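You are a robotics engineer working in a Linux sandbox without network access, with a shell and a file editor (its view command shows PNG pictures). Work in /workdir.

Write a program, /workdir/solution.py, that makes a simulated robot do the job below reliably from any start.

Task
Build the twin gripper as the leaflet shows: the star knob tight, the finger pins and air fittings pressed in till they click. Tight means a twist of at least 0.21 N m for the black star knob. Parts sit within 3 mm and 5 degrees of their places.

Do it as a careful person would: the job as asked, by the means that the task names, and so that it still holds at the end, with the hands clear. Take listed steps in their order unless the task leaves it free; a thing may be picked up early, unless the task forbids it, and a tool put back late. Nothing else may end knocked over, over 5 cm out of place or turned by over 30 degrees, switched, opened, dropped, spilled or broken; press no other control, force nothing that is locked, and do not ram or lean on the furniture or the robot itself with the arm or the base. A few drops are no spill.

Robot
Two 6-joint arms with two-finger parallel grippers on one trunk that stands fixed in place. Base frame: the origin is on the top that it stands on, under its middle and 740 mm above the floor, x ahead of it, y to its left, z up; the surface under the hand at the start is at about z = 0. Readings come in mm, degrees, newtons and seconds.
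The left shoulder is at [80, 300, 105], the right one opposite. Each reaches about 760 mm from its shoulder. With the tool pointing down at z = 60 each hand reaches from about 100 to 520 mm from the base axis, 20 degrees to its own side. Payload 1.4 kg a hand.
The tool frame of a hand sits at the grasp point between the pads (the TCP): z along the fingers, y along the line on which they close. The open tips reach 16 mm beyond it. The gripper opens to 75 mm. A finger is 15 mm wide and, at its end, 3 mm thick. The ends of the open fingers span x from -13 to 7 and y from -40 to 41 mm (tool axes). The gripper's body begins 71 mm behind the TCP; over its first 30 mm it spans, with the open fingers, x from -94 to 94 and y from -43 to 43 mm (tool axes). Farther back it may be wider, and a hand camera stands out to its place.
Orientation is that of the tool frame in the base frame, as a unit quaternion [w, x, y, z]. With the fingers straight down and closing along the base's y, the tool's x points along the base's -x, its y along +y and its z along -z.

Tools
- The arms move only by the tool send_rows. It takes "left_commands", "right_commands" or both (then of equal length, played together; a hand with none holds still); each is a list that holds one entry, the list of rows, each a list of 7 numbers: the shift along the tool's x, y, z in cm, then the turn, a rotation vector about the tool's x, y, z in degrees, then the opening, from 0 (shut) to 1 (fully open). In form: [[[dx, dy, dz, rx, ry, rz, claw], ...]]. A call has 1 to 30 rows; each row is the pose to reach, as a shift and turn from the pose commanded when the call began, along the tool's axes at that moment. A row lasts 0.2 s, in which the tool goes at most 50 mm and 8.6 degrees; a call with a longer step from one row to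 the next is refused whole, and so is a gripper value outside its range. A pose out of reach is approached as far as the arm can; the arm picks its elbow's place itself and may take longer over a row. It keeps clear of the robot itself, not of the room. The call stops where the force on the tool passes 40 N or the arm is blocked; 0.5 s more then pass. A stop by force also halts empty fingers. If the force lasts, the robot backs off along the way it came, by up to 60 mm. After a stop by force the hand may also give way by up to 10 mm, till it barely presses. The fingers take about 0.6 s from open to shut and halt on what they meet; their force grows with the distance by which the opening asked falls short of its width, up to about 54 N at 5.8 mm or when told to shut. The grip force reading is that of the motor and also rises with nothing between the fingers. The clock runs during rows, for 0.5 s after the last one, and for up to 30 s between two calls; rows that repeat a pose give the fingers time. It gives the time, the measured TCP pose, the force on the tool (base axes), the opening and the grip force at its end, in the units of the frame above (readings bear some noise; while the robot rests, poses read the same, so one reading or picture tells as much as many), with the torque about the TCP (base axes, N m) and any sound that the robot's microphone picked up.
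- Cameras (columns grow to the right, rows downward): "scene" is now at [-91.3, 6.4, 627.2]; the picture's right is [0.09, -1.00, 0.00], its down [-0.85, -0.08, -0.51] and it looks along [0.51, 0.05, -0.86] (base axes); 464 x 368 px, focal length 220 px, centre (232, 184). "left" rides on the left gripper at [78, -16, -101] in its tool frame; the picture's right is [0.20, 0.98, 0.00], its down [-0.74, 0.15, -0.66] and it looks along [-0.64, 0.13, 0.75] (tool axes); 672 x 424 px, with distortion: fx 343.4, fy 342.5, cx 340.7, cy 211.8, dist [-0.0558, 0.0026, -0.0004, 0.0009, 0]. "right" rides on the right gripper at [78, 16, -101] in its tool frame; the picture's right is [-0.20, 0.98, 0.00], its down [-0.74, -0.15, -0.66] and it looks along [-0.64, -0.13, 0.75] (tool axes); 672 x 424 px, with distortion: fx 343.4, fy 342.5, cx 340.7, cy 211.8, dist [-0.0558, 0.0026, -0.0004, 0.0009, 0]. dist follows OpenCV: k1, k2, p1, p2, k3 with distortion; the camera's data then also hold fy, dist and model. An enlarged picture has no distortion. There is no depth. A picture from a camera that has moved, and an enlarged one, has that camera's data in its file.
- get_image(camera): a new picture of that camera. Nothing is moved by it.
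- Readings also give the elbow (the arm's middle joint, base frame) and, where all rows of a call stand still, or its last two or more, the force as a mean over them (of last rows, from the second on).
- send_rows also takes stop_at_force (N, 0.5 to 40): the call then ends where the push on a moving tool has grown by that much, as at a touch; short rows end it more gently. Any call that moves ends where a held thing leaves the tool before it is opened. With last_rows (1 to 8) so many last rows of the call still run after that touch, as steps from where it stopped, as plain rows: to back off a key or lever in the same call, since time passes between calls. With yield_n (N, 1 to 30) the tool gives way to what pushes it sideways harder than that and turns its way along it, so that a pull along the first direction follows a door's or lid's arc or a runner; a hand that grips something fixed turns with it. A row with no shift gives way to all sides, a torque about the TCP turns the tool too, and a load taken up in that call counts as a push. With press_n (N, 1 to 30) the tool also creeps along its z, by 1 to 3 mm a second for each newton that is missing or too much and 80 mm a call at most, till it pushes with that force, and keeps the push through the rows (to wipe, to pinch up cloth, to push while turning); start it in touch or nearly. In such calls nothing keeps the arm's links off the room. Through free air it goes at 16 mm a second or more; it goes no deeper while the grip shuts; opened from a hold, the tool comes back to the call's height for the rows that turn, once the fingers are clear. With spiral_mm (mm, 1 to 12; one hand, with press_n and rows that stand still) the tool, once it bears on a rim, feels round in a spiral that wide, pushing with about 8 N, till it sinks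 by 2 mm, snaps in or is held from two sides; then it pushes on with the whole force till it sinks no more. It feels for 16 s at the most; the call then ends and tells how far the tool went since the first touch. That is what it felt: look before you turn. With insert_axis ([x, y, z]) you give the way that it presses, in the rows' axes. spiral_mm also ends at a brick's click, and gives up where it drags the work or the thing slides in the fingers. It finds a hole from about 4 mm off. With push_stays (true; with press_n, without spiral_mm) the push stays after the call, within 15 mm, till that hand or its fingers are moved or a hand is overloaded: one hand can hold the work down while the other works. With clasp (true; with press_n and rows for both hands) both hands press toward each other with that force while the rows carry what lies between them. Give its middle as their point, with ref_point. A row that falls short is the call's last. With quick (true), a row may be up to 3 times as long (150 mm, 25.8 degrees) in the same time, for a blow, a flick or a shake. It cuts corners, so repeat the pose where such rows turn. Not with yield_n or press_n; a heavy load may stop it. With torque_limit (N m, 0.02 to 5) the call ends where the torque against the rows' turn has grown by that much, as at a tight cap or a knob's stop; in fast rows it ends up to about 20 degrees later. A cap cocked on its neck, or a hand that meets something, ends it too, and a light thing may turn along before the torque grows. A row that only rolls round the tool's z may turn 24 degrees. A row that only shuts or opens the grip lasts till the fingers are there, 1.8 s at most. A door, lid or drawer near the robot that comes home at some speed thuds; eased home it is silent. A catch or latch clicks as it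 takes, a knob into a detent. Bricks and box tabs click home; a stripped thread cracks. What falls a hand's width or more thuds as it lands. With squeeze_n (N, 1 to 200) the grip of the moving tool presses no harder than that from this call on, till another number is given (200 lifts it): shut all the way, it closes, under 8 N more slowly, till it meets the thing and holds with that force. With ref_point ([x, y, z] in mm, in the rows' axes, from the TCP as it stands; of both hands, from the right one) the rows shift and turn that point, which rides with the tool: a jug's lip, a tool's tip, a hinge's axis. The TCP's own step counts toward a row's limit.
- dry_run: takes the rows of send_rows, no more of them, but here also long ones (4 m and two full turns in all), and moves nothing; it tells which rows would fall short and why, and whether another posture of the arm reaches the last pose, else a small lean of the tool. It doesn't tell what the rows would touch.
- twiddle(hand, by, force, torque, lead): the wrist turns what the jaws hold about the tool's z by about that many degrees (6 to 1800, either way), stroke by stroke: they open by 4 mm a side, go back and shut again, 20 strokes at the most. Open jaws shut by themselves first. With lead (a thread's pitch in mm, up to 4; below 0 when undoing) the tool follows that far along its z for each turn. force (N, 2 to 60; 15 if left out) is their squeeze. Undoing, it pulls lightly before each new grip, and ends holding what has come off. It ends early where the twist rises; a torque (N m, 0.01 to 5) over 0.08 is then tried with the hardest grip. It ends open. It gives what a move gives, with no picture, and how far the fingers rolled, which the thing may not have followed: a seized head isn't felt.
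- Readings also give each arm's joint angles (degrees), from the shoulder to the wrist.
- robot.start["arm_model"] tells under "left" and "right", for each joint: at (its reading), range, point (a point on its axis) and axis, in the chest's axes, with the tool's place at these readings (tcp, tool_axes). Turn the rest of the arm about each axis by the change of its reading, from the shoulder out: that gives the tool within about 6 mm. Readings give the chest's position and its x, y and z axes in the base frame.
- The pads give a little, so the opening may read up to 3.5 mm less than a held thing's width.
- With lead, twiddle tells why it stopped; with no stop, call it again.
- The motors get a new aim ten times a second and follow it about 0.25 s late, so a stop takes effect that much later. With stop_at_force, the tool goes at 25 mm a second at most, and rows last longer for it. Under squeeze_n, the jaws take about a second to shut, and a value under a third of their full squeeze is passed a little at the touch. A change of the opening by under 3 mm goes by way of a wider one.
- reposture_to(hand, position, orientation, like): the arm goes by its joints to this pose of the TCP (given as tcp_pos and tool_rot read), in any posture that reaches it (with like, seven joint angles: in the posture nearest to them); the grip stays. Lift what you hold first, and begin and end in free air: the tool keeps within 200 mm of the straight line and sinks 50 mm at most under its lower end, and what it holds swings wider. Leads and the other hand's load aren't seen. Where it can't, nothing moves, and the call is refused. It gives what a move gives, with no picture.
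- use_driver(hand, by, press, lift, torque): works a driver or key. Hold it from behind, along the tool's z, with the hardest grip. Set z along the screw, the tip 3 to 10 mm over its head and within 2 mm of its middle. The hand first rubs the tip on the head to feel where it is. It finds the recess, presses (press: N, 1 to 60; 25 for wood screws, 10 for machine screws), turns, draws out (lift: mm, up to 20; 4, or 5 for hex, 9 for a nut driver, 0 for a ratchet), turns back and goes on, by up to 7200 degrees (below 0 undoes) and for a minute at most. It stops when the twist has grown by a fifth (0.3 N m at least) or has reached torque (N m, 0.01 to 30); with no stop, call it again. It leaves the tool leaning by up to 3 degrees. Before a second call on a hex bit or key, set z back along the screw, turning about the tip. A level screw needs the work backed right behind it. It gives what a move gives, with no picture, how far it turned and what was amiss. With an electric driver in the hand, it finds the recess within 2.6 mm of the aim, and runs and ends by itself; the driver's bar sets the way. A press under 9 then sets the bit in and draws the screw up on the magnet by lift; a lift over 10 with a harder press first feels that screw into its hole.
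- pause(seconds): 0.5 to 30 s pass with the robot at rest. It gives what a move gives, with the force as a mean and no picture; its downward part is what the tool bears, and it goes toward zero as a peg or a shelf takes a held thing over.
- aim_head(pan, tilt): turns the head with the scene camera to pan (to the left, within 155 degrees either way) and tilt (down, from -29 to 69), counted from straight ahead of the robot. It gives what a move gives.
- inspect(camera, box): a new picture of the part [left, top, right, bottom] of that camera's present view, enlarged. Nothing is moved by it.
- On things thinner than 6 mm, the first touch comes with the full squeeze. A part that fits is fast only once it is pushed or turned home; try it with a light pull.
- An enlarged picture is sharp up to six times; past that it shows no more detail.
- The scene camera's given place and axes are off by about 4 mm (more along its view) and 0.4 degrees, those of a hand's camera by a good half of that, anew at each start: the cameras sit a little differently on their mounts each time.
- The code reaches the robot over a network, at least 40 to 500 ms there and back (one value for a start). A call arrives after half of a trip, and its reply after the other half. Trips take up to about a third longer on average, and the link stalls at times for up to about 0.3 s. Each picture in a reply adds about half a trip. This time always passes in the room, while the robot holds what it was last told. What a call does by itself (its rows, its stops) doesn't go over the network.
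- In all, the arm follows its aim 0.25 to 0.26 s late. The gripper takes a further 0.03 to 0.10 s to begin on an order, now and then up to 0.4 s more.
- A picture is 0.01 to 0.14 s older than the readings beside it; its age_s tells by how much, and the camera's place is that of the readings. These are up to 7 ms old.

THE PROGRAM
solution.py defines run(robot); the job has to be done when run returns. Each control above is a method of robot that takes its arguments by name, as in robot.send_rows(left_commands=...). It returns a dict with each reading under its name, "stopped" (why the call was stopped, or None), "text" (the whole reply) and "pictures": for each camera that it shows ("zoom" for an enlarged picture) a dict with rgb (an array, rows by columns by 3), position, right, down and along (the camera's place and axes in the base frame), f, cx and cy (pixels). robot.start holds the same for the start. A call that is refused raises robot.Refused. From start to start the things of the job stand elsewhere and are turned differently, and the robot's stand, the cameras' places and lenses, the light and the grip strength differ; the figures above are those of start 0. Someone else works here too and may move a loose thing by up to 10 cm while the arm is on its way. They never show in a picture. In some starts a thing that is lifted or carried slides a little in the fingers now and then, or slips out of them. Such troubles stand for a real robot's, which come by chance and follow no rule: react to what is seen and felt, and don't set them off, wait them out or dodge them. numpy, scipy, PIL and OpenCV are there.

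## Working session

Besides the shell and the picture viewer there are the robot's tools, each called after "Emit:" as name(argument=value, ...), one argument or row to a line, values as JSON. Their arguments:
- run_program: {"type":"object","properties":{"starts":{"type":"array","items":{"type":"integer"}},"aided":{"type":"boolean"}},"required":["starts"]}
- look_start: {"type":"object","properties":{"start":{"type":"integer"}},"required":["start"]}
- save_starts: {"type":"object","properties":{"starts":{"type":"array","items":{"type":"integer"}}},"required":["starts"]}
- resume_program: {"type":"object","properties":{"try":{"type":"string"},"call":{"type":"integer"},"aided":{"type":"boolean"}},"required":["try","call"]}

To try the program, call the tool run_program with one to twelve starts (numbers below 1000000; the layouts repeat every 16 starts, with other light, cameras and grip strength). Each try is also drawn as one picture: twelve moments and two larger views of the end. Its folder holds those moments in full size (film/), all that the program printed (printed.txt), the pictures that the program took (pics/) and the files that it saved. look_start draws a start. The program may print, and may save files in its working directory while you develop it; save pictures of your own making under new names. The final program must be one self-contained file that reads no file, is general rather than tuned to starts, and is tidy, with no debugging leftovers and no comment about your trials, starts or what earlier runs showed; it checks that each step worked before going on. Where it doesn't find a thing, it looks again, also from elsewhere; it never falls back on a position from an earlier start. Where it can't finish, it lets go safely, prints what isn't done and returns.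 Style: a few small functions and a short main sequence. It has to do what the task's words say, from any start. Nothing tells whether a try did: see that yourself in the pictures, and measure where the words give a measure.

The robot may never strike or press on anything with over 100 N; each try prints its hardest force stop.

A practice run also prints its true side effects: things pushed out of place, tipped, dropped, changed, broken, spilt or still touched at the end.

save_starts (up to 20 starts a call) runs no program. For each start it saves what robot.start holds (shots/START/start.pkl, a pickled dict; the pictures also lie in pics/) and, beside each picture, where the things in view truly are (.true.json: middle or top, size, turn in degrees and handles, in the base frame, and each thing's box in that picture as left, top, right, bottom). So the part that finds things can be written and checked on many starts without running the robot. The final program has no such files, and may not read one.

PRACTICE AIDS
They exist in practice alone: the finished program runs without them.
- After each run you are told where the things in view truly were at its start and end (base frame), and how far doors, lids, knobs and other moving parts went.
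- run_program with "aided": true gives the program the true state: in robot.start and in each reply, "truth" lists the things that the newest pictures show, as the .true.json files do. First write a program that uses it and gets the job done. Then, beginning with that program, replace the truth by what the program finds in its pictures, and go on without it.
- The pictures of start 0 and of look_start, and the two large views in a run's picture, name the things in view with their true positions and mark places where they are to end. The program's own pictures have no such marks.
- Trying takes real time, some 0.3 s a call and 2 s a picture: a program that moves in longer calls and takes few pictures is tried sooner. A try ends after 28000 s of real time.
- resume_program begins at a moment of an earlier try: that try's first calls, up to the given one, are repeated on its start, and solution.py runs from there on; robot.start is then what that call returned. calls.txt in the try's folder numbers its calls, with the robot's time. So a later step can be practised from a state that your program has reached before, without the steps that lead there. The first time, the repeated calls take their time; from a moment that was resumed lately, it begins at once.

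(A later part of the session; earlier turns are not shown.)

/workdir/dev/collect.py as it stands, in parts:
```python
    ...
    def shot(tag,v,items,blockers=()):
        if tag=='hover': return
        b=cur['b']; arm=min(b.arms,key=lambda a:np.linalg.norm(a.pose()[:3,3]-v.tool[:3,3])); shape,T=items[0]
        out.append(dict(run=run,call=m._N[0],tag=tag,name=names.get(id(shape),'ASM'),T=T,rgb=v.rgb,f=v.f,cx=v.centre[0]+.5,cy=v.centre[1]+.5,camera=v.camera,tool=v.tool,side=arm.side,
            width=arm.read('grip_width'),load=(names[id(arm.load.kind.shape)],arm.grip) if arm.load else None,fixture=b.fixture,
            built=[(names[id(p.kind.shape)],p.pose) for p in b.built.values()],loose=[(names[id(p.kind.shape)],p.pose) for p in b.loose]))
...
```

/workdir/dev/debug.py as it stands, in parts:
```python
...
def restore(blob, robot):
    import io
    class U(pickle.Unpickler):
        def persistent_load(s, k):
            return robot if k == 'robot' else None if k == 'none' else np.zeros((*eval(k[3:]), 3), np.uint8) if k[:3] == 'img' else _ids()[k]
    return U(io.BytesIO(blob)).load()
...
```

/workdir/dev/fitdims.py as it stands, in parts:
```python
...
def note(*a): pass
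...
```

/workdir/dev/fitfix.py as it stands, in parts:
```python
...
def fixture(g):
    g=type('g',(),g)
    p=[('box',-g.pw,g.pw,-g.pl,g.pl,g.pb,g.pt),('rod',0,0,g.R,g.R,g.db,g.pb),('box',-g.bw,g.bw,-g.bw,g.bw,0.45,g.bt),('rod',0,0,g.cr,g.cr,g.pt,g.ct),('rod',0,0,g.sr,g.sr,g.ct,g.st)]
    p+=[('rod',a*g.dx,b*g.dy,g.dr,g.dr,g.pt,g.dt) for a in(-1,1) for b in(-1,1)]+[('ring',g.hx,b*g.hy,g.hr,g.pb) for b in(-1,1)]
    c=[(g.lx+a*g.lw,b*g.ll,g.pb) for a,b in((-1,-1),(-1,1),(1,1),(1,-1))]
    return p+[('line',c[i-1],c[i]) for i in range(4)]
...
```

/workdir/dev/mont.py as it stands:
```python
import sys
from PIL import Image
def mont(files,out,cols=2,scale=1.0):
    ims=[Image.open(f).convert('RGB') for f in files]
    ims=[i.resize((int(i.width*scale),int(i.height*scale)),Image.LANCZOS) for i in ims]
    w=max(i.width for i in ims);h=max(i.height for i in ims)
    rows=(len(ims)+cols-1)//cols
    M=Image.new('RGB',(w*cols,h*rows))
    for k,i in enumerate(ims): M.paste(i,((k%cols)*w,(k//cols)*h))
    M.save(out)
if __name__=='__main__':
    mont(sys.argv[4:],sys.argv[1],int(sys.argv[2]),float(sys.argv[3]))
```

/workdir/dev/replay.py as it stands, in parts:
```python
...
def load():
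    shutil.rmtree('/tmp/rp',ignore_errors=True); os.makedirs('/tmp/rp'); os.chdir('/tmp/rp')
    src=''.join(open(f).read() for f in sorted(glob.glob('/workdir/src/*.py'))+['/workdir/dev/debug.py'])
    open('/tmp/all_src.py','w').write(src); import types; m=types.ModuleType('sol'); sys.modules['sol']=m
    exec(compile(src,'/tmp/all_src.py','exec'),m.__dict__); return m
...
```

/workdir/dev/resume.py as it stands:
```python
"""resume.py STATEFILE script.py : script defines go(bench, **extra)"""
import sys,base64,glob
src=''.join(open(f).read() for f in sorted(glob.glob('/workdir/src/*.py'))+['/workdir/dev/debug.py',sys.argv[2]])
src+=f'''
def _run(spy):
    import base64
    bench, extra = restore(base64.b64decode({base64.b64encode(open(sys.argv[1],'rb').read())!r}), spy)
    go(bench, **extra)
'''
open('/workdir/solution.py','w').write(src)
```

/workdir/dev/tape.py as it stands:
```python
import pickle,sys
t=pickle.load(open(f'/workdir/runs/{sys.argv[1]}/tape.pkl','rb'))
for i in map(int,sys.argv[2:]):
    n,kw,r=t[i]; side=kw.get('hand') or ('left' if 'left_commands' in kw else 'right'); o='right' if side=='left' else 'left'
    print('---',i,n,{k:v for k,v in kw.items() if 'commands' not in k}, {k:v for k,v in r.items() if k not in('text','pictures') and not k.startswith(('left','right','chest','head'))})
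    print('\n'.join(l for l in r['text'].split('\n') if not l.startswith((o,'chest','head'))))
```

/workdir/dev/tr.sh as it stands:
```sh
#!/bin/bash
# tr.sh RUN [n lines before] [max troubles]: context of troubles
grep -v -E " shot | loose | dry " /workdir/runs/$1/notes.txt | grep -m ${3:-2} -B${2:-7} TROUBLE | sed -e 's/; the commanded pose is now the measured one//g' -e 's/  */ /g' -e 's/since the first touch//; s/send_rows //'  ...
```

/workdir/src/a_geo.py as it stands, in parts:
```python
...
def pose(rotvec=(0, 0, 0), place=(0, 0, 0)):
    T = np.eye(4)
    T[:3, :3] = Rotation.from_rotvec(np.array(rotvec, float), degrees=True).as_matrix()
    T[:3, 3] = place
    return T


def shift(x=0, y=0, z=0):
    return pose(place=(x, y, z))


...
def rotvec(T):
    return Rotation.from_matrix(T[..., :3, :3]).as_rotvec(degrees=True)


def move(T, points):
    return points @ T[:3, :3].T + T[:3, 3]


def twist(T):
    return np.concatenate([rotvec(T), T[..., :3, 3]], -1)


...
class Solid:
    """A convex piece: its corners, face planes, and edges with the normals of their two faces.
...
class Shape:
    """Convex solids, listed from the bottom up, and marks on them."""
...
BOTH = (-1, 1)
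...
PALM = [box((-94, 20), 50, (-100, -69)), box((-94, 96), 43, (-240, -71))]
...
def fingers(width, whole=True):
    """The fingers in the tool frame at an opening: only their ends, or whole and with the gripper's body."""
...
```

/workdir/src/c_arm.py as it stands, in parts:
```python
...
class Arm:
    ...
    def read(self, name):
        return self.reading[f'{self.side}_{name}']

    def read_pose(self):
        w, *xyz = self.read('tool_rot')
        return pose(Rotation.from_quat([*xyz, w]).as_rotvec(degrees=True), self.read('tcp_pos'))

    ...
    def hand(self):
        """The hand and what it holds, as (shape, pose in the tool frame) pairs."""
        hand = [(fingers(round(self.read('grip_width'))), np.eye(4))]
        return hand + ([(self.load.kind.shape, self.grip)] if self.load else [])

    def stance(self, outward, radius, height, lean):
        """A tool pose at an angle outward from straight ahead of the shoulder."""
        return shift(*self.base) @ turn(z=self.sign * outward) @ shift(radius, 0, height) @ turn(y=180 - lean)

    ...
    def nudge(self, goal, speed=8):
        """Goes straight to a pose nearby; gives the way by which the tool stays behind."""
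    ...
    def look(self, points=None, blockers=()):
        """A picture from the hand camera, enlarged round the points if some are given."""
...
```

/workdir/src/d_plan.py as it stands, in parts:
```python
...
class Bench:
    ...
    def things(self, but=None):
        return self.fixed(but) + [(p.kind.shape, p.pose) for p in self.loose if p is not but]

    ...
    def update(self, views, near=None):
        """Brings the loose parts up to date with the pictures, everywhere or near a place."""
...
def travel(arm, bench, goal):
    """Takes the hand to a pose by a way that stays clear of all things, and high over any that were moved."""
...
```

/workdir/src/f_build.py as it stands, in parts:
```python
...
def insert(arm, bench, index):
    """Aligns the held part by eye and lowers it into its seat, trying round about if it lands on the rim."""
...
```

```bash
cd /workdir && python3 dev/tape.py 024_start35 317 318 319 320 | cut -c1-400; python3 - <<'E'
import pickle,numpy as np
np.set_printoptions(precision=2,suppress=True,linewidth=200)
t=pickle.load(open('/workdir/runs/024_start35/tape.pkl','rb'))
for i in (317,318,320):
    print(i,t[i][0]); 
    if t[i][0]=='send_rows': print(np.array(t[i][1]['right_commands'][0]))
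E
grep -n "shot" runs/024_start35/notes.txt | awk '$2>=310 && $2<=410' | head -30
```

```text
--- 317 send_rows {} {'stopped': None, 'time_s': 690.3}
time_s: 690.3
right_tcp_pos: [265.0, -70.2, 65.6]
right_tool_rot: [-0.162, 0.539, 0.822, 0.081]
right_wrist_force: [0.0, 0.2, -0.3]
right_torque: [-0.01, -0.01, 0.02]
right_grip_width: 25.5
right_finger_force: 0.2
right_joint angles: [29.3, 6.9, 0.0, 117.2, 56.3, 69.2, 95.8]
right_elbow: [104.9, -275.0, 366.9]
right joints allow a turn about the tool's z of: [20.0, -230.0]
--- 318 send_rows {} {'stopped': None, 'time_s': 692.0}
time_s: 692.0
right_tcp_pos: [264.7, -69.6, 55.9]
right_tool_rot: [-0.171, 0.543, 0.817, 0.087]
right_wrist_force: [1.6, -7.1, 12.7]
right_torque: [0.09, -0.1, -0.07]
right_grip_width: 25.2
right_finger_force: 0.0
right_joint angles: [28.8, 7.6, 0.0, 119.4, 53.3, 67.8, 96.1]
right_elbow: [107.9, -274.1, 367.0]
right joints allow a turn about the tool's z of: [20.0, -230.0]
--- 319 inspect {'camera': 'right', 'box': [256.4629448359796, 118.54504798024351, 424.4629448359796, 224.5450479802435]} {'stopped': None, '3.95 times; it has an f, cx and cy of its own': ''}
3.95 times; it has an f, cx and cy of its own
--- 320 send_rows {} {'stopped': None, 'time_s': 694.4}
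time_s: 694.4
right_tcp_pos: [264.8, -69.9, 53.4]
right_tool_rot: [-0.178, 0.543, 0.816, 0.093]
right_wrist_force: [-0.3, -14.4, 22.9]
right_torque: [0.16, -0.2, -0.14]
right_grip_width: 25.0
right_finger_force: 0.0
right_joint angles: [28.2, 7.9, 0.0, 120.1, 52.3, 66.8, 95.4]
right_elbow: [108.9, -273.0, 366.9]
right joints allow a turn about the tool's z of: [20.0, -230.0]
317 send_rows
[[-0.15  0.05  0.65  0.36  0.14  0.22  0.35]
 [-0.29  0.09  1.29  0.72  0.28  0.43  0.35]]
318 send_rows
[[-0.23  0.03  0.6  -0.   -0.01  0.06  0.35]
 [-0.45  0.06  1.21 -0.01 -0.03  0.12  0.35]
 [-0.68  0.08  1.81 -0.01 -0.04  0.18  0.35]
 [-0.91  0.11  2.41 -0.02 -0.06  0.24  0.35]]
320 send_rows
[[-0.28  0.05  0.7   0.16 -0.5  -0.09  0.35]
 [-0.56  0.09  1.4   0.32 -1.01 -0.18  0.35]
 [-0.84  0.13  2.1   0.49 -1.51 -0.26  0.35]]
327: 316   shot 56 glance
331: 319   shot 57 sight
342: 341   shot 58 glance
346: 344   shot 59 sight
357: 366   shot 60 glance
361: 369   shot 61 sight
367: 374   shot 62 load
369: 375   shot 63 seat
373: 377   shot 64 load
375: 378   shot 65 seat
391: 400   shot 66 glance
395: 403   shot 67 sight
```

View /workdir/runs/024_start35/film.png

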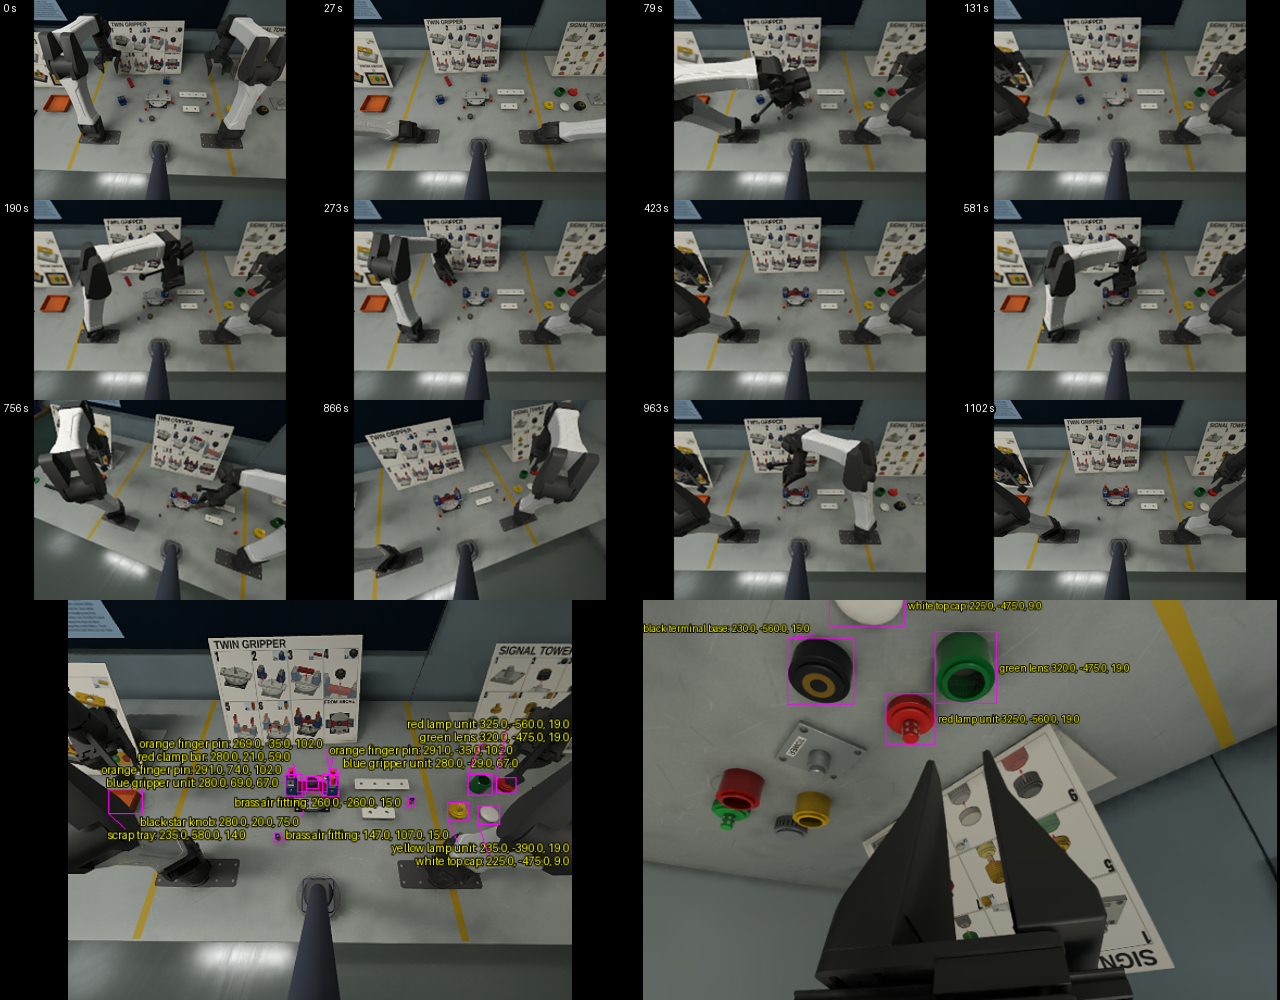

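```bash
cd /workdir/runs/024_start35 && python3 ../../dev/mont.py /tmp/m.png 2 1 v056* v057* v058* v059* v066* v067*; grep -E "^ (31[3-9]|320|39[4-9]|40[0-3]) " notes.txt | cut -c1-260
```

```text
 313 dry [259.2  -67.25  30.44] [ 28.91   9.71 121.97  47.72  69.44  91.45] every row is in reach
 313 PLAN finger pin 2 right (-20, 0) 4.46 [257.42 -63.77  18.13]
 314 travel right [259.2  -67.25  75.  ] 1 0.00
 316 loose  pin 258,-63,18 s0.92 t0;  pin 334,-27,18 s0.86 t0;  pin 212,87,18 s0.94 t0;  pin 187,-273,18 s0.91 t0; ting 256,-258,15 s0.86 t0; ting 145,109,15 s0.84 t0
 316   shot 56 glance
 316 settle [ -0.11   1.77 -13.17] [-0.08  0.86 -0.17] 0
 317 settle [ 0.26 -0.15  1.68] [-0.09  0.02 -0.24] [ 0.26 -0.15  1.68]
 319 sight finger pin 0.92 0.98 [-0.34  0.29 -1.34 -0.13  0.48  0.44]
 319   shot 57 sight
 319 settle [  0.57  -0.33 -22.78] [-1.52 -0.25  0.47] 0
 320 TROUBLE the right hand is held back
 395 dry [214.72  90.42  31.2 ] [ 55.15   1.96 122.46  46.39  85.95 -20.8 ] every row is in reach
 396 dry [ 193.02 -271.88   30.53] [ 11.34   5.9  127.75  66.45  90.72  -3.67] every row is in reach
 396 PLAN finger pin 3 right (30, 0) 4.86 [336.35 -23.47  17.7 ]
 397 travel right [340.42 -27.52  75.  ] 1 -1.31
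 400 loose  pin 332,-28,18 s0.87 t0;  pin 215,89,18 s0.94 t0;  pin 189,-273,18 s0.91 t0; ting 148,110,15 s0.85 t0; ting 259,-258,15 s0.82 t0
 400   shot 66 glance
 400 settle [ -2.27  -2.9  -10.97] [-0.05  0.54  0.12] 0
 401 settle [-1.35 -0.49 -1.43] [ 0.14  0.23 -0.09] [-1.35 -0.49 -1.43]
 403 sight finger pin 0.17 0.03 [ 1.2  -0.75 -0.01  3.57  0.68 -3.46]
 403   shot 67 sight
 403 TROUBLE the finger pin has gone
```

View /tmp/m.png

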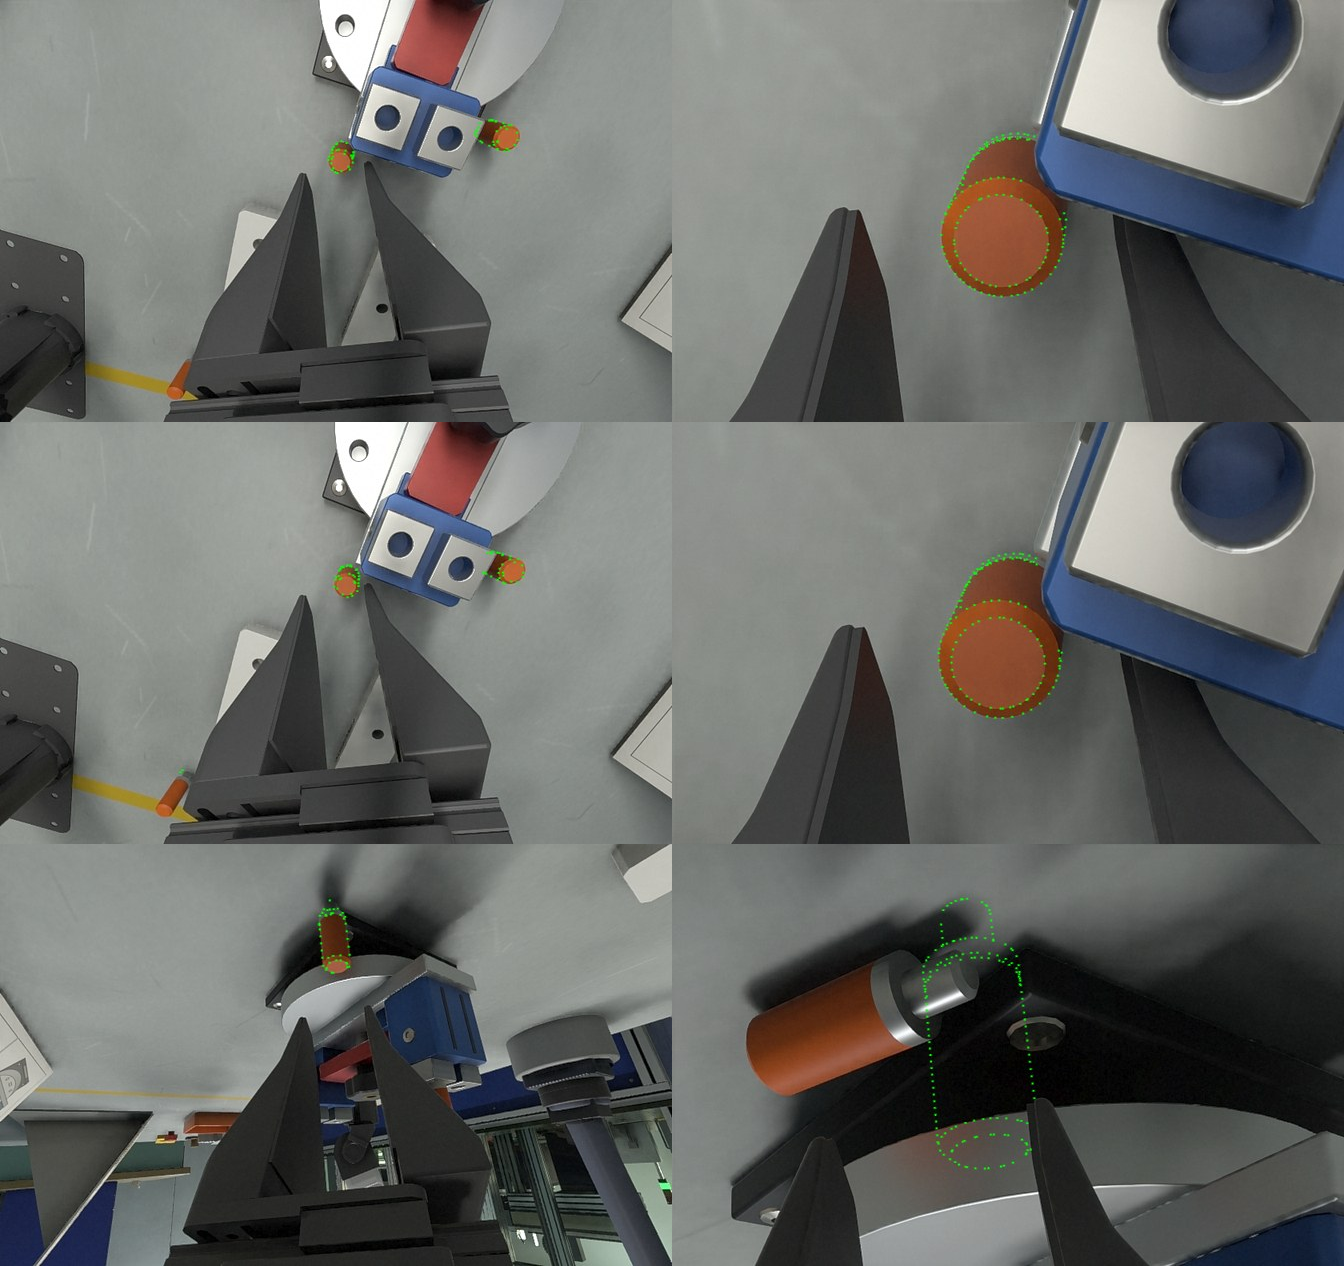

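```bash
cd /workdir && python3 dev/tape.py 024_start35 399 401 402 | grep -E "\-\-\-|tcp_pos|force|torque|angles|rot" | cut -c1-200; cat dev/lib.py; cat dev/t8.py | head -40
```

```text
--- 399 send_rows {} {'stopped': None, 'time_s': 879.5}
right_tcp_pos: [338.4, -37.1, 79.3]
right_tool_rot: [-0.091, 0.876, -0.401, -0.253]
right_wrist_force: [-0.4, -0.2, 0.2]
right_torque: [-0.04, -0.02, -0.01]
right_finger_force: 0.1
right_joint angles: [36.3, 28.9, 0.0, 79.1, 77.7, 59.3, -96.1]
--- 401 send_rows {} {'stopped': None, 'time_s': 881.9}
right_tcp_pos: [337.4, -39.4, 69.8]
right_tool_rot: [-0.088, 0.876, -0.4, -0.255]
right_wrist_force: [1.6, 1.7, 0.0]
right_torque: [-0.03, 0.03, 0.0]
right_finger_force: 0.0
right_joint angles: [36.0, 29.0, 0.0, 81.1, 76.1, 59.2, -96.5]
--- 402 send_rows {} {'stopped': None, 'time_s': 883.6}
right_tcp_pos: [342.6, -32.9, 46.3]
right_tool_rot: [-0.109, 0.877, -0.395, -0.249]
right_wrist_force: [0.9, 1.4, 2.3]
right_torque: [-0.11, 0.17, -0.03]
right_finger_force: 0.1
right_joint angles: [36.1, 29.3, 0.0, 86.0, 68.5, 58.6, -96.5]
import glob,pickle,json,time
from PIL import Image
src=''.join(open(f).read() for f in sorted(glob.glob('/workdir/src/*.py')))
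open('/tmp/all_src.py','w').write(src); exec(compile(src,'/tmp/all_src.py','exec'))
np.set_printoptions(linewidth=200,suppress=True,precision=2)
def survey_log(s):
    L=pickle.load(open(glob.glob(f'/workdir/runs/00[89]_start{s}')[0]+'/log.pkl','rb')); return L['start'],{l['tag']:l['pic'] for l in L['log']}
def truth(s,all=False):
    T={}
    for st in (s%16,s%16+16):
      for f in glob.glob(f'/workdir/shots/{st}/pics/*.true.json'):
        for t in json.load(open(f))['things']:
            n=t['name']
            if all or any(k in n for k in('gripper unit','bar','knob','pin','fitting')): T[(n if all else n.split()[-1],tuple(t['centre'][:2]))]=t['yaw']
    return T
def draw(v,items,scale=2,gamma=.7,blockers=()):
    im=cv2.resize((255*(v.rgb/255)**gamma).astype(np.uint8),None,fx=scale,fy=scale,interpolation=cv2.INTER_CUBIC)
    for shape,T in items:
        for x,y in (v.outline(shape,T,blockers)[1]+.5)*scale-.5: cv2.circle(im,(int(x*16),int(y*16)),8,(0,255,0),-1,cv2.LINE_AA,4)
    return im
def save(ims,cols,out='/tmp/a.png'):
    h=max(i.shape[0] for i in ims); w=max(i.shape[1] for i in ims); M=np.zeros((h*((len(ims)+cols-1)//cols),w*cols,3),np.uint8)
    for k,i in enumerate(ims): M[k//cols*h:k//cols*h+i.shape[0],k%cols*w:k%cols*w+i.shape[1]]=i
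    Image.fromarray(M).save(out)
def yaw(T): return np.degrees(np.arctan2(T[1,0],T[0,0]))
exec(open('/workdir/dev/lib.py').read())
import sys
def note(*a): pass
FX=pickle.load(open('/workdir/dev/fix16.pkl','rb'))
def bench_of(s):
    st,P=survey_log(s); F=FX[s]
    class R: start=st
    b=Bench(R); b.fixture=shift(F[0,3],F[1,3])
    V=lambda p,bl=():View(p,shift(z=-F[2,3])@camera_pose(p),bl)
    q,LF=scan(V(P['all']),LEAFLET,[shift(x,y)@turn(z=a) for x in(370,430,490) for y in range(-200,300,50) for a in(-6,0,6)],12)
    b.furniture+=[(LEAFLET,LF),(HOLDERS[0],b.fixture@shift(40,-205)),(HOLDERS[1],b.fixture@shift(-55,-185))]
    b.update([V(P[f't{i}'],b.things()) for i in range(6)])
    return b
if __name__=='__main__':
  for s in map(int,sys.argv[1:]):
    b=bench_of(s); o=[]; t=time.time()
    for k in KINDS:
        while b.free_seats(k):
            seats=b.free_seats(k); seat=max(seats,key=lambda i:k.seats[i][0,3]); SC=seat_costs(b,k,seat); best=[]
            for p in [p for p in b.loose if p.kind is k]:
                O=pick_options(b,p); g=min(O,key=lambda g:g.cost+SC.get((g.arm,g.style),np.inf),default=None)
                best.append((g.cost+SC.get((g.arm,g.style),np.inf) if g else np.inf,g,p,min([g.cost for g in O],default=np.inf)))
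            if not best: o.append('MISSING'); b.built[k,seat]=Part(k,b.fixture@k.seats[seat]); continue
            c,g,p,pc=min(best,key=lambda x:x[0]); b.loose.remove(p); b.built[k,seat]=Part(k,b.fixture@k.seats[seat])
            o.append(f"{k.name.split()[-1][:3]} {g.arm.side[0]}{g.style[0]}:{c:.1f}" if c<np.inf else f"{k.name.split()[-1][:3]} RELAY({p.middle[0]:.0f},{p.middle[1]:.0f} {pc:.1f},{min(SC.values()):.1f})")
    print(s,' | '.join(o),round(time.time()-t))grep: warning: stray \ before -
grep: warning: stray \ before -
```

```bash
cd /workdir && cat > dev/st.py <<'E'
# usage: exec; m, bench, tape = state(run, call)
import sys,glob,pickle,os
sys.path.insert(0,'/workdir/dev'); import replay
m=replay.load(); globals().update({k:v for k,v in m.__dict__.items() if not k.startswith('__')})
def state(run,call):
    fs=[f for f in sorted(glob.glob(f'/workdir/runs/{run}/state_*.pkl')) if int(f[-8:-4])<=call]
    tape=pickle.load(open(f'/workdir/runs/{run}/tape.pkl','rb'))
    class R: start=tape[0][2]
    b,extra=m.restore(open(fs[-1],'rb').read(),R)
    return b,tape
def at(b,tape,call,side):
    arm=b.arms[side=='right']; arm.reading=tape[call][2]; return arm
def closest(b,arm,T=None,but=None):
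    T=arm.pose() if T is None else T
    pts=fingers(round(arm.read('grip_width'))).skin; out=[]
    for shape,U in b.things(but):
        d,i=cKDTree(move(U,shape.skin)).query(move(T,pts)); k=d.argmin()
        out.append((round(d[k],1),pts[k].round(),move(T,pts[k]).round()))
    return sorted(out,key=lambda o:o[0])[:3]
E
cat > /tmp/a.py <<'E'
exec(open('/workdir/dev/st.py').read())
b,t=state('024_start35',402)
for c in (401,402):
    a=at(b,t,c,'right'); print(c,a.pose()[:3,3],closest(b,a))
a=at(b,t,401,'right'); T=a.pose()
for dz in (-5,-10,-15,-20,-25,-30,-35): print(dz,closest(b,a,shift(z=dz)@T))
print(T)
b,t=state('024_start35',320)
for c in (317,318,320):
    a=at(b,t,c,'right'); print(c,a.pose()[:3,3],closest(b,a))
E
python3 /tmp/a.py
```

```text
401 [337.11 -31.6   67.03] [(np.float64(16.4), array([  6., -13.,  14.]), array([345., -21.,  52.])), (np.float64(17.1), array([-47.,  15., -34.]), array([310., -26., 120.])), (np.float64(17.8), array([-29.,  14., -13.]), array([314., -28.,  93.]))]
402 [342.55 -25.23  43.75] [(np.float64(3.5), array([ 1., 13., 14.]), array([329., -30.,  30.])), (np.float64(13.4), array([-6., 13., 14.]), array([325., -25.,  34.])), (np.float64(17.0), array([-64.,  37., -69.]), array([299., -40., 134.]))]
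-5 [(np.float64(11.6), array([  6., -13.,  14.]), array([345., -21.,  47.])), (np.float64(16.6), array([-49.,  16., -38.]), array([310., -26., 119.])), (np.float64(17.4), array([-32.,  14., -18.]), array([314., -28.,  94.]))]
-10 [(np.float64(7.1), array([  6., -13.,  14.]), array([345., -21.,  42.])), (np.float64(16.0), array([-53.,  15., -42.]), array([309., -24., 120.])), (np.float64(16.5), array([-38.,  14., -24.]), array([312., -27.,  97.]))]
-15 [(np.float64(3.5), array([  6., -13.,  14.]), array([345., -21.,  37.])), (np.float64(15.4), array([-55.,  16., -47.]), array([309., -26., 120.])), (np.float64(15.7), array([-38.,  14., -24.]), array([312., -27.,  92.]))]
-20 [(np.float64(2.2), array([  1., -13.,  14.]), array([342., -18.,  34.])), (np.float64(14.9), array([-59.,  17., -51.]), array([308., -25., 121.])), (np.float64(15.2), array([-41.,  14., -28.]), array([312., -27.,  92.]))]
-25 [(np.float64(2.0), array([ -2., -13.,  10.]), array([341., -17.,  35.])), (np.float64(14.2), array([-47.,  15., -34.]), array([310., -26.,  95.])), (np.float64(14.3), array([-61.,  18., -56.]), array([307., -27., 121.]))]
-30 [(np.float64(2.0), array([ -2., -13.,  10.]), array([341., -17.,  30.])), (np.float64(12.8), array([-66.,  32., -69.]), array([299., -38., 130.])), (np.float64(13.6), array([-48.,  15., -36.]), array([310., -26.,  92.]))]
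-35 [(np.float64(2.1), array([  1., -13.,  14.]), array([342., -18.,  19.])), (np.float64(8.5), array([-70.,  34., -69.]), array([295., -37., 127.])), (np.float64(12.5), array([-53.,  15., -42.]), array([309., -24.,  95.]))]
[[  0.61  -0.7   -0.36 337.11]
 [ -0.61  -0.71   0.35 -31.6 ]
 [ -0.5    0.    -0.87  67.03]
 [  0.     0.     0.     1.  ]]
317 [259.4  -66.15  62.99] [(np.float64(3.2), array([ 6., 16., 14.]), array([269., -50.,  51.])), (np.float64(10.5), array([ 1., 16., 14.]), array([271., -54.,  50.])), (np.float64(14.2), array([ -6., -13.,  14.]), array([248., -73.,  47.]))]
318 [259.16 -65.61  53.24] [(np.float64(1.5), array([ 6., 15., 14.]), array([268., -49.,  42.])), (np.float64(3.1), array([ 6., 15., 14.]), array([268., -49.,  42.])), (np.float64(6.7), array([ -6., -12.,  14.]), array([248., -72.,  38.]))]
320 [259.27 -65.99  50.68] [(np.float64(1.3), array([ 6., 15., 14.]), array([268., -49.,  39.])), (np.float64(4.1), array([ 6., 15., 12.]), array([268., -50.,  42.])), (np.float64(5.9), array([ -4., -12.,  14.]), array([247., -70.,  36.]))]
```

```bash
cd /workdir && cat > /tmp/a.py <<'E'
exec(open('/workdir/dev/st.py').read())
b,t=state('024_start35',402)
for c in (399,401,402):
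    a=at(b,t,c-1 if t[c-1][0]=='send_rows' else c-2,'right')
    rows=np.array(t[c][1]['right_commands'][0]); print(c,'\n',rows[-1])
    T=a.read_pose()@pose(rows[-1][3:6],rows[-1][:3]*10)
    print('from',a.read_pose()[:3,3],'aim',T[:3,3],'got',t[c][2]['right_tcp_pos'], [l for l in t[c][2]['text'].split('\n') if not l.startswith(('left','right','chest','head','time'))])
print(b.fixture[:3,3],[(T[:3,3],rotvec(T)) for s,T in b.furniture])
a=at(b,t,402,'right'); print(np.degrees(a.offsets), twist(a.stand))
print(a.read('elbow'))
E
python3 /tmp/a.py; grep -n "" runs/024_start35/calls.txt | sed -n 398,404p | cut -c1-200; cat runs/024_start35/printed.txt | tail -20
```

```text
399 
 [-13.6   18.02  13.19 -31.52  -6.42 -79.22   0.35]
from [ 361.4 -285.8  150.2] aim [340.8  -35.39  77.76] got [338.4, -37.1, 79.3] []
401 
 [ 0.62  0.31  0.92 -0.44 -0.33  0.12  0.35]
from [338.4 -37.1  79.3] aim [336.05 -39.89  68.38] got [337.4, -39.4, 69.8] []
402 
 [ 1.49 -0.01  2.63 -0.02 -0.25  0.11  0.35]
from [337.4 -39.4  69.8] aim [335.79 -39.66  39.58] got [342.6, -32.9, 46.3] []
[277.77  22.44   0.  ] [(array([0., 0., 0.]), array([0., 0., 0.])), (array([ 315.94, -182.76,    0.  ]), array([ 0.  ,  0.  , -0.32])), (array([ 221.78, -162.59,    0.  ]), array([ 0.  ,  0.  , -0.36])), (array([478.4 ,  86.04,   0.  ]), array([0.  , 0.  , 3.37])), (array([353.26, 746.9 ,   0.  ]), array([0.  , 0.  , 0.31])), (array([ 454.04, -682.67,    0.  ]), array([ 0.  ,  0.  , -1.22]))]
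[-0.14  0.25 -0.48 -0.44  0.51 -4.29] [-0.56 -0.37 -0.   -6.91  4.44 -5.06]
[181.1, -212.0, 335.0]
398:398 875.6 s send_rows
399:399 879.5 s send_rows
400:400 879.9 s inspect
401:401 881.9 s send_rows
402:402 883.6 s send_rows
403:403 884.0 s inspect
404:404 886.2 s send_rows
Trouble: the right hand is held back.
Trouble: the right hand is held back.
Trouble: the finger pin has gone.
Trouble: the finger pin cannot be reached.
Trouble: the finger pin cannot be reached.
Trouble: the finger pin cannot be reached.
Trouble: the finger pin cannot be reached.
Trouble: the finger pin cannot be reached.
Not done: 1 x finger pin, 2 x air fitting
```

```bash
cd /workdir && cat > dev/x1.py <<'E'
def go(bench, **extra):
    L, R = bench.arms
    L.reading = R.reading = bench.robot.start
    R.opening = 26
    travel(L, bench, L.stance(-40, 280, 150, 30))
    R.reading = L.reading
    T0 = R.pose()
    for dz in range(-4, -33, -4):
        lag = R.nudge(shift(z=dz) @ T0)
        note('dz', dz, lag, R.read('wrist_force'), R.read('torque'), R.pose()[:3,3])
        if dz in (-12, -20, -28):
            L.reading = R.reading
            v = L.look(np.array([[300, -30, 20], [330, -30, 160.]]))
            shot('side', v, [(R.hand()[0][0], R.pose())])
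E
python3 dev/resume.py runs/024_start35/state_0394.pkl dev/x1.py
```

```text
(no output)
```

Emit:
resume_program(
  try="024_start35",
  call=401,
)

```text
start 35: the program ran to its end; ended at 898 s after 12 calls; force stops 0; side effects: tg finger0 is still touched; picture: runs/025_start35/film.png
truly, at the start (base frame, mm): blue gripper unit middle [261.0, 222.0, 25.0], turned -159.0 degrees; blue gripper unit middle [422.0, -29.0, 25.0], turned -6.0 degrees; red clamp bar middle [404.0, 201.0, 6.0], turned -151.0 degrees; orange finger pin middle [260.0, -66.0, 19.0], turned -121.0 degrees; orange finger pin middle [214.0, 85.0, 19.0], turned -31.0 degrees; orange finger pin middle [191.0, -275.0, 19.0], turned -64.0 degrees; orange finger pin middle [336.0, -30.0, 19.0], turned -115.0 degrees; black star knob middle [162.0, 48.0, 10.0], turned -63.0 degrees; brass air fitting middle [147.0, 107.0, 15.0], turned -72.0 degrees; brass air fitting middle [260.0, -260.0, 15.0], turned -156.0 degrees; yellow lamp unit middle [235.0, -390.0, 19.0], turned -90.0 degrees; green lens middle [320.0, -475.0, 19.0], turned -90.0 degrees; leaflet middle [576.0, 91.0, 133.0], turned -87.0 degrees; black terminal base middle [230.0, -560.0, 15.0], turned -90.0 degrees; scrap tray middle [235.0, 580.0, 14.0], turned -90.0 degrees; leaflet middle [549.0, -680.0, 133.0], turned -90.0 degrees
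truly, at the end (base frame, mm): blue gripper unit middle [280.0, -29.0, 67.0], turned 90.0 degrees; blue gripper unit middle [280.0, 69.0, 67.0], turned -90.0 degrees; red clamp bar middle [280.0, 20.0, 59.0], turned 87.0 degrees; orange finger pin middle [290.0, -36.0, 102.0], turned -147.0 degrees; orange finger pin middle [214.0, 85.0, 19.0], turned -31.0 degrees; orange finger pin middle [191.0, -275.0, 19.0], turned -64.0 degrees; orange finger pin middle [336.0, -30.0, 19.0], turned -115.0 degrees; black star knob middle [280.0, 20.0, 75.0], turned -5.0 degrees; brass air fitting middle [147.0, 107.0, 15.0], turned -72.0 degrees; brass air fitting middle [260.0, -260.0, 15.0], turned -156.0 degrees; leaflet middle [576.0, 91.0, 133.0], turned -87.0 degrees; green lens middle [320.0, -475.0, 19.0], turned -90.0 degrees
```

```bash
cd /workdir/runs/025_start35 && cat notes.txt | cut -c1-200; python3 ../../dev/mont.py /tmp/m.png 2 1 v*side*
```

```text
   0 travel left [274.39 120.22 150.  ] 1 2.00
   2 dz -4 [ 0.02 -1.19 -1.62] [1.1, 0.8, 0.5] [0.0, 0.0, -0.03] [336.63 -30.47  63.55]
   3 dz -8 [ 0.68 -0.04  0.66] [-2.9, -1.2, -0.7] [0.03, -0.02, -0.02] [335.97 -31.63  57.27]
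   4 dz -12 [-1.6  -0.82 -0.3 ] [-1.5, -1.1, 0.0] [-0.02, 0.01, -0.02] [338.25 -30.84  54.23]
   5   shot 1 side
   6 dz -16 [-3.42 -2.29 -1.89] [2.0, 2.7, 1.9] [-0.05, 0.2, 0.01] [340.07 -29.37  51.82]
   7 dz -20 [-3.36 -3.65 -3.33] [3.1, 1.9, 2.8] [-0.12, 0.22, -0.04] [340.01 -28.02  49.26]
   8   shot 2 side
   9 dz -24 [-2.68 -3.7  -4.18] [0.4, 0.5, 4.0] [-0.14, 0.39, -0.05] [339.32 -27.96  46.11]
  10 dz -28 [-1.75 -3.93 -4.44] [3.3, 2.6, 5.3] [-0.23, 0.45, -0.1] [338.39 -27.73  42.37]
  11   shot 3 side
  12 dz -32 [-1.9  -4.01 -7.38] [4.2, 2.9, 8.4] [-0.28, 0.73, -0.07] [338.54 -27.65  41.31]
  12 END 897.90 14.97
```

View /tmp/m.png

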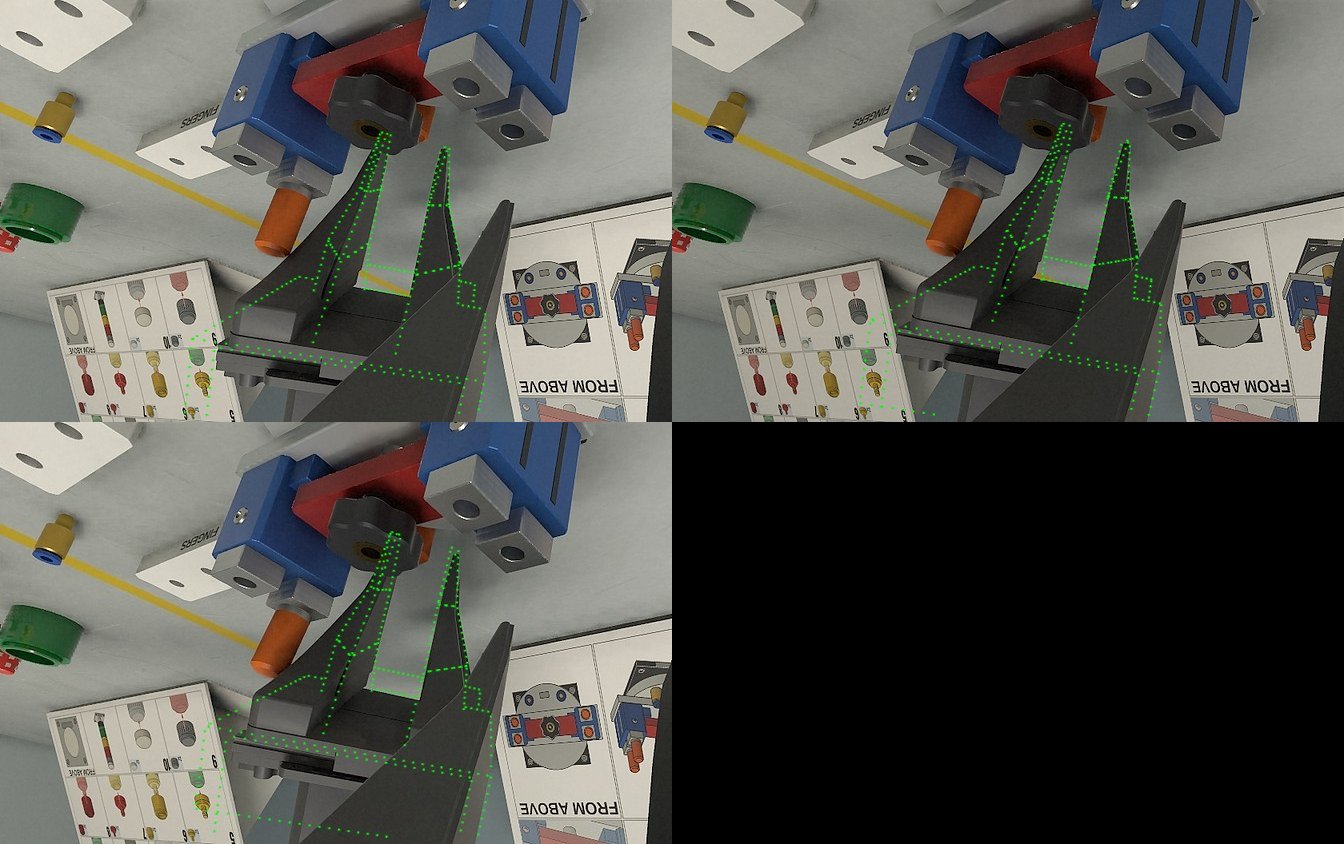

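```bash
cd /workdir && for s in 37 39 41 42 43; do echo "== $s"; grep -E "TROUBLE" runs/024_start$s/notes.txt | head -12 | tr '\n' ';' | cut -c1-600; echo; done; dev/tr.sh 024_start37 9 1; dev/tr.sh 024_start41 9 1
```

```text
== 37
 133 TROUBLE the left hand is held back; 159 TROUBLE the left hand is held back; 186 TROUBLE the left hand is held back; 212 TROUBLE the left hand is held back; 238 TROUBLE the left hand is held back; 264 TROUBLE the left hand is held back; 291 TROUBLE the left hand is held back; 318 TROUBLE the left hand is held back;

== 39
 251 TROUBLE the right hand is held back; 568 TROUBLE the left hand is held back; 597 TROUBLE the left hand is held back;

== 41
 440 TROUBLE the right hand is held back; 465 TROUBLE the right hand is held back; 483 TROUBLE the air fitting is not where it was; 507 TROUBLE the right hand is held back; 531 TROUBLE the right hand is held back; 549 TROUBLE the air fitting is not where it was; 573 TROUBLE the right hand is held back; 600 TROUBLE the right hand is held back;

== 42
 313 TROUBLE the left hand is held back;

== 43
 129 TROUBLE the left hand is held back; 158 TROUBLE the left hand is held back; 177 TROUBLE the clamp bar cannot be reached; 177 TROUBLE the clamp bar cannot be reached; 177 TROUBLE the clamp bar cannot be reached; 177 TROUBLE the clamp bar cannot be reached; 177 TROUBLE the clamp bar cannot be reached; 177 TROUBLE the clamp bar cannot be reached;

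 122 travel left [248.4 431.82 190. ] 1 -1.61
 123 PLAN clamp bar 0 left (10, 0) 1.22 [367.22 197.02 4.66]
 124 travel left [367.97 198.9 75. ] 1 0.00
 127 settle [ -0.32 -1.82 -10.79] [-0.02 -0.17 0.5 ] 0
 128 settle [-1.95 0.98 -0.86] [0.08 0.31 0.45] [-1.95 0.98 -0.86]
 130 sight clamp bar 0.81 0.88 [-0.13 -0.93 0.15 1.85 -0.48 1.33]
 130 settle [ 2.04 1.38 -6.61] [ 0.82 -0.5 0.48] 0
 131 settle [ 2.43 1.51 -5.81] [ 0.99 -0.55 0.16] [ 2.31 1.32 -5.77]
 132 settle [ 2.52 1.32 -5.4 ] [ 0.98 -0.57 -0.09] [ 4.72 2.44 -11.13]
 133 TROUBLE the left hand is held back
 428 > {'press_n': 30, 'spiral_mm': 2} ['the left tool went : [-0.9, 1.3, -5.8]', 'heard: snap', 'stopped in row 2 (left hand): it sank and bears again, or is held from t
 430 travel left [248.3 431.92 190. ] 1 2.00
 432 PLAN air fitting 0 right (30, 0) 3.98 [285.08 -74.87 14.99]
 433 travel right [285.11 -80.63 75. ] 1 -1.53
 435 settle [ 2.12 4.1 -10. ] [0.28 0.21 0.61] 0
 436 settle [-0.34 -0.44 -0.61] [-0.13 0.05 -0.36] [-0.34 -0.44 -0.61]
 438 sight air fitting 0.80 0.40 [ 0.34 -0.12 -1.37 1.22 -0.92 -0.49]
 438 settle [ -0.94 -5.38 -15.31] [-1.22 0.34 -0.32] 0
 439 settle [ -2.4 -9.6 -13.11] [-3.35 0.47 -0.44] [ -2.37 -9.03 -12.75]
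 440 TROUBLE the right hand is held back
```

```bash
cd /workdir && cat > /tmp/a.py <<'E'
exec(open('/workdir/dev/st.py').read())
def hull(width,yb=24,zb=-57,xf=-83):
    return Shape([Solid([(x,s*(width/2+y),z) for z,far,near,outer in ((14.5,-6,5.7,3),(zb,xf,12,yb),(-71,xf,14,yb)) for x in (far,near) for y in (0,outer)]) for s in BOTH]+PALM)
def cl(b,arm,but=None):
    T=arm.pose(); H=hull(round(arm.read('grip_width'))); out=[]
    for shape,U in b.things(but):
        P=move(inv(T)@U,shape.skin); best=min(((P@s.planes[:,:3].T+s.planes[:,3]).max(1).min(),k,(P@s.planes[:,:3].T+s.planes[:,3]).max(1).argmin()) for k,s in enumerate(H.solids))
        out.append((round(float(best[0]),1),best[1],P[best[2]].round(),move(T,P[best[2]]).round()))
    return sorted(out,key=lambda o:o[0])[:2]
for run,calls,side in (('024_start35',(402,),'right'),('024_start37',(129,131,133,159),'left'),('024_start41',(437,440,465,507),'right'),('024_start39',(251,),'right'),('024_start39',(568,597),'left'),('024_start42',(313,),'left'),('024_start43',(129,),'left')):
    for c in calls:
        b,t=state(run,c); a=at(b,t,c,side); print(run,c,a.pose()[:3,3],a.read('wrist_force'),a.read('torque'),[l for l in t[c][2]['text'].split('\n') if not l.startswith(('left','right','chest','head','time'))]); print('    ',cl(b,a))
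E
python3 /tmp/a.py
```

```text
024_start35 402 [342.55 -25.23  43.75] [0.9, 1.4, 2.3] [-0.11, 0.17, -0.03] []
     [(-0.3, 1, array([-65.,  35., -50.]), array([294., -30., 118.])), (3.0, 1, array([-54.,  30., -26.]), array([297., -24.,  92.]))]
024_start37 129 [366.14 197.82  24.97] [0.9, 0.5, 3.7] [-0.33, 0.26, -0.05] []
     [(6.3, 1, array([-10.,  12.,  18.]), array([373., 181.,   9.])), (10.9, 0, array([-93., -34., -52.]), array([301., 135.,  92.]))]
024_start37 131 [365.76 197.73  24.17] [3.0, 2.0, 7.9] [-0.6, 0.5, -0.15] []
     [(6.0, 1, array([10., 13., 14.]), array([380., 199.,   9.])), (10.3, 0, array([-93., -34., -52.]), array([301., 135.,  92.]))]
024_start37 133 [366.17 197.62  23.79] [0.6, 4.4, 15.2] [-1.19, 0.99, -0.28] []
     [(6.4, 1, array([12., 12., 13.]), array([381., 202.,   9.])), (9.9, 0, array([-93., -35., -53.]), array([301., 135.,  92.]))]
024_start37 159 [367.17 197.13  24.  ] [-0.2, 2.8, 14.3] [-1.02, 0.85, -0.23] []
     [(9.9, 0, array([-93., -36., -53.]), array([301., 135.,  92.])), (36.6, 0, array([-76., -39.,  -1.]), array([302., 143.,  38.]))]
024_start41 437 [288.97 -73.44  42.65] [1.1, -1.6, 5.7] [0.34, 0.12, 0.09] []
     [(-3.8, 1, array([-67.,  23., -48.]), array([265., -41., 118.])), (-1.9, 1, array([-41.,  16., -20.]), array([273., -50.,  81.]))]
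024_start41 440 [291.44 -69.27  39.73] [-1.0, -6.1, 16.6] [1.13, 0.27, 0.22] []
     [(-5.7, 1, array([-67.,  25., -50.]), array([265., -41., 118.])), (-5.0, 1, array([-40.,  20., -24.]), array([270., -50.,  81.]))]
024_start41 465 [286.35 -75.18  33.93] [-5.4, -9.6, 13.7] [1.26, -0.06, 0.28] []
     [(-4.6, 1, array([-73.,  22., -54.]), array([265., -41., 118.])), (-2.6, 1, array([-46.,  16., -27.]), array([270., -50.,  81.]))]
024_start41 507 [290.98 -74.59  35.3 ] [-2.8, -4.7, 13.7] [0.9, 0.02, 0.16] []
     [(-2.9, 1, array([-73.,  25., -52.]), array([265., -41., 118.])), (-1.7, 1, array([-46.,  15., -25.]), array([275., -50.,  81.]))]
024_start39 251 [ 45.81 -85.49  31.03] [0.1, 0.5, 0.6] [0.0, -0.01, -0.03] []
     [(6.0, 1, array([ 4., 16., 12.]), array([ 30., -82.,  19.])), (12.1, 2, array([-61.,  61., -57.]), array([17., -4., 88.]))]
024_start39 568 [ 138.9  -234.67   36.82] [-1.2, 0.0, -0.6] [0.0, 0.03, 0.01] []
     [(3.9, 1, array([ 9., 10., 16.]), array([ 148., -232.,   18.])), (41.6, 3, array([ 137.,  -83., -282.]), array([ -9.,  -6., 211.]))]
024_start39 597 [ 141.42 -233.15   31.41] [1.6, -3.1, 1.6] [0.0, 0.11, 0.05] []
     [(44.9, 1, array([-40.,  55.,  41.]), array([ 207., -276.,   16.])), (50.3, 3, array([ 145.,  -93., -252.]), array([ -1.,  -4., 175.]))]
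024_start42 313 [254.75   9.56  29.62] [2.8, -3.6, 0.3] [0.14, 0.13, -0.21] []
     [(-0.2, 1, array([-54.,  33., -43.]), array([292.,  52.,  81.])), (4.1, 1, array([ 2.,  9., 18.]), array([254.,  18.,  12.]))]
024_start43 129 [189.94 251.52  19.03] [4.9, -0.8, 3.0] [0.25, 0.82, -0.19] []
     [(0.8, 0, array([  6., -17.,  15.]), array([172., 253.,   5.])), (8.7, 1, array([-59.,  36., -23.]), array([247., 209.,  31.]))]
```

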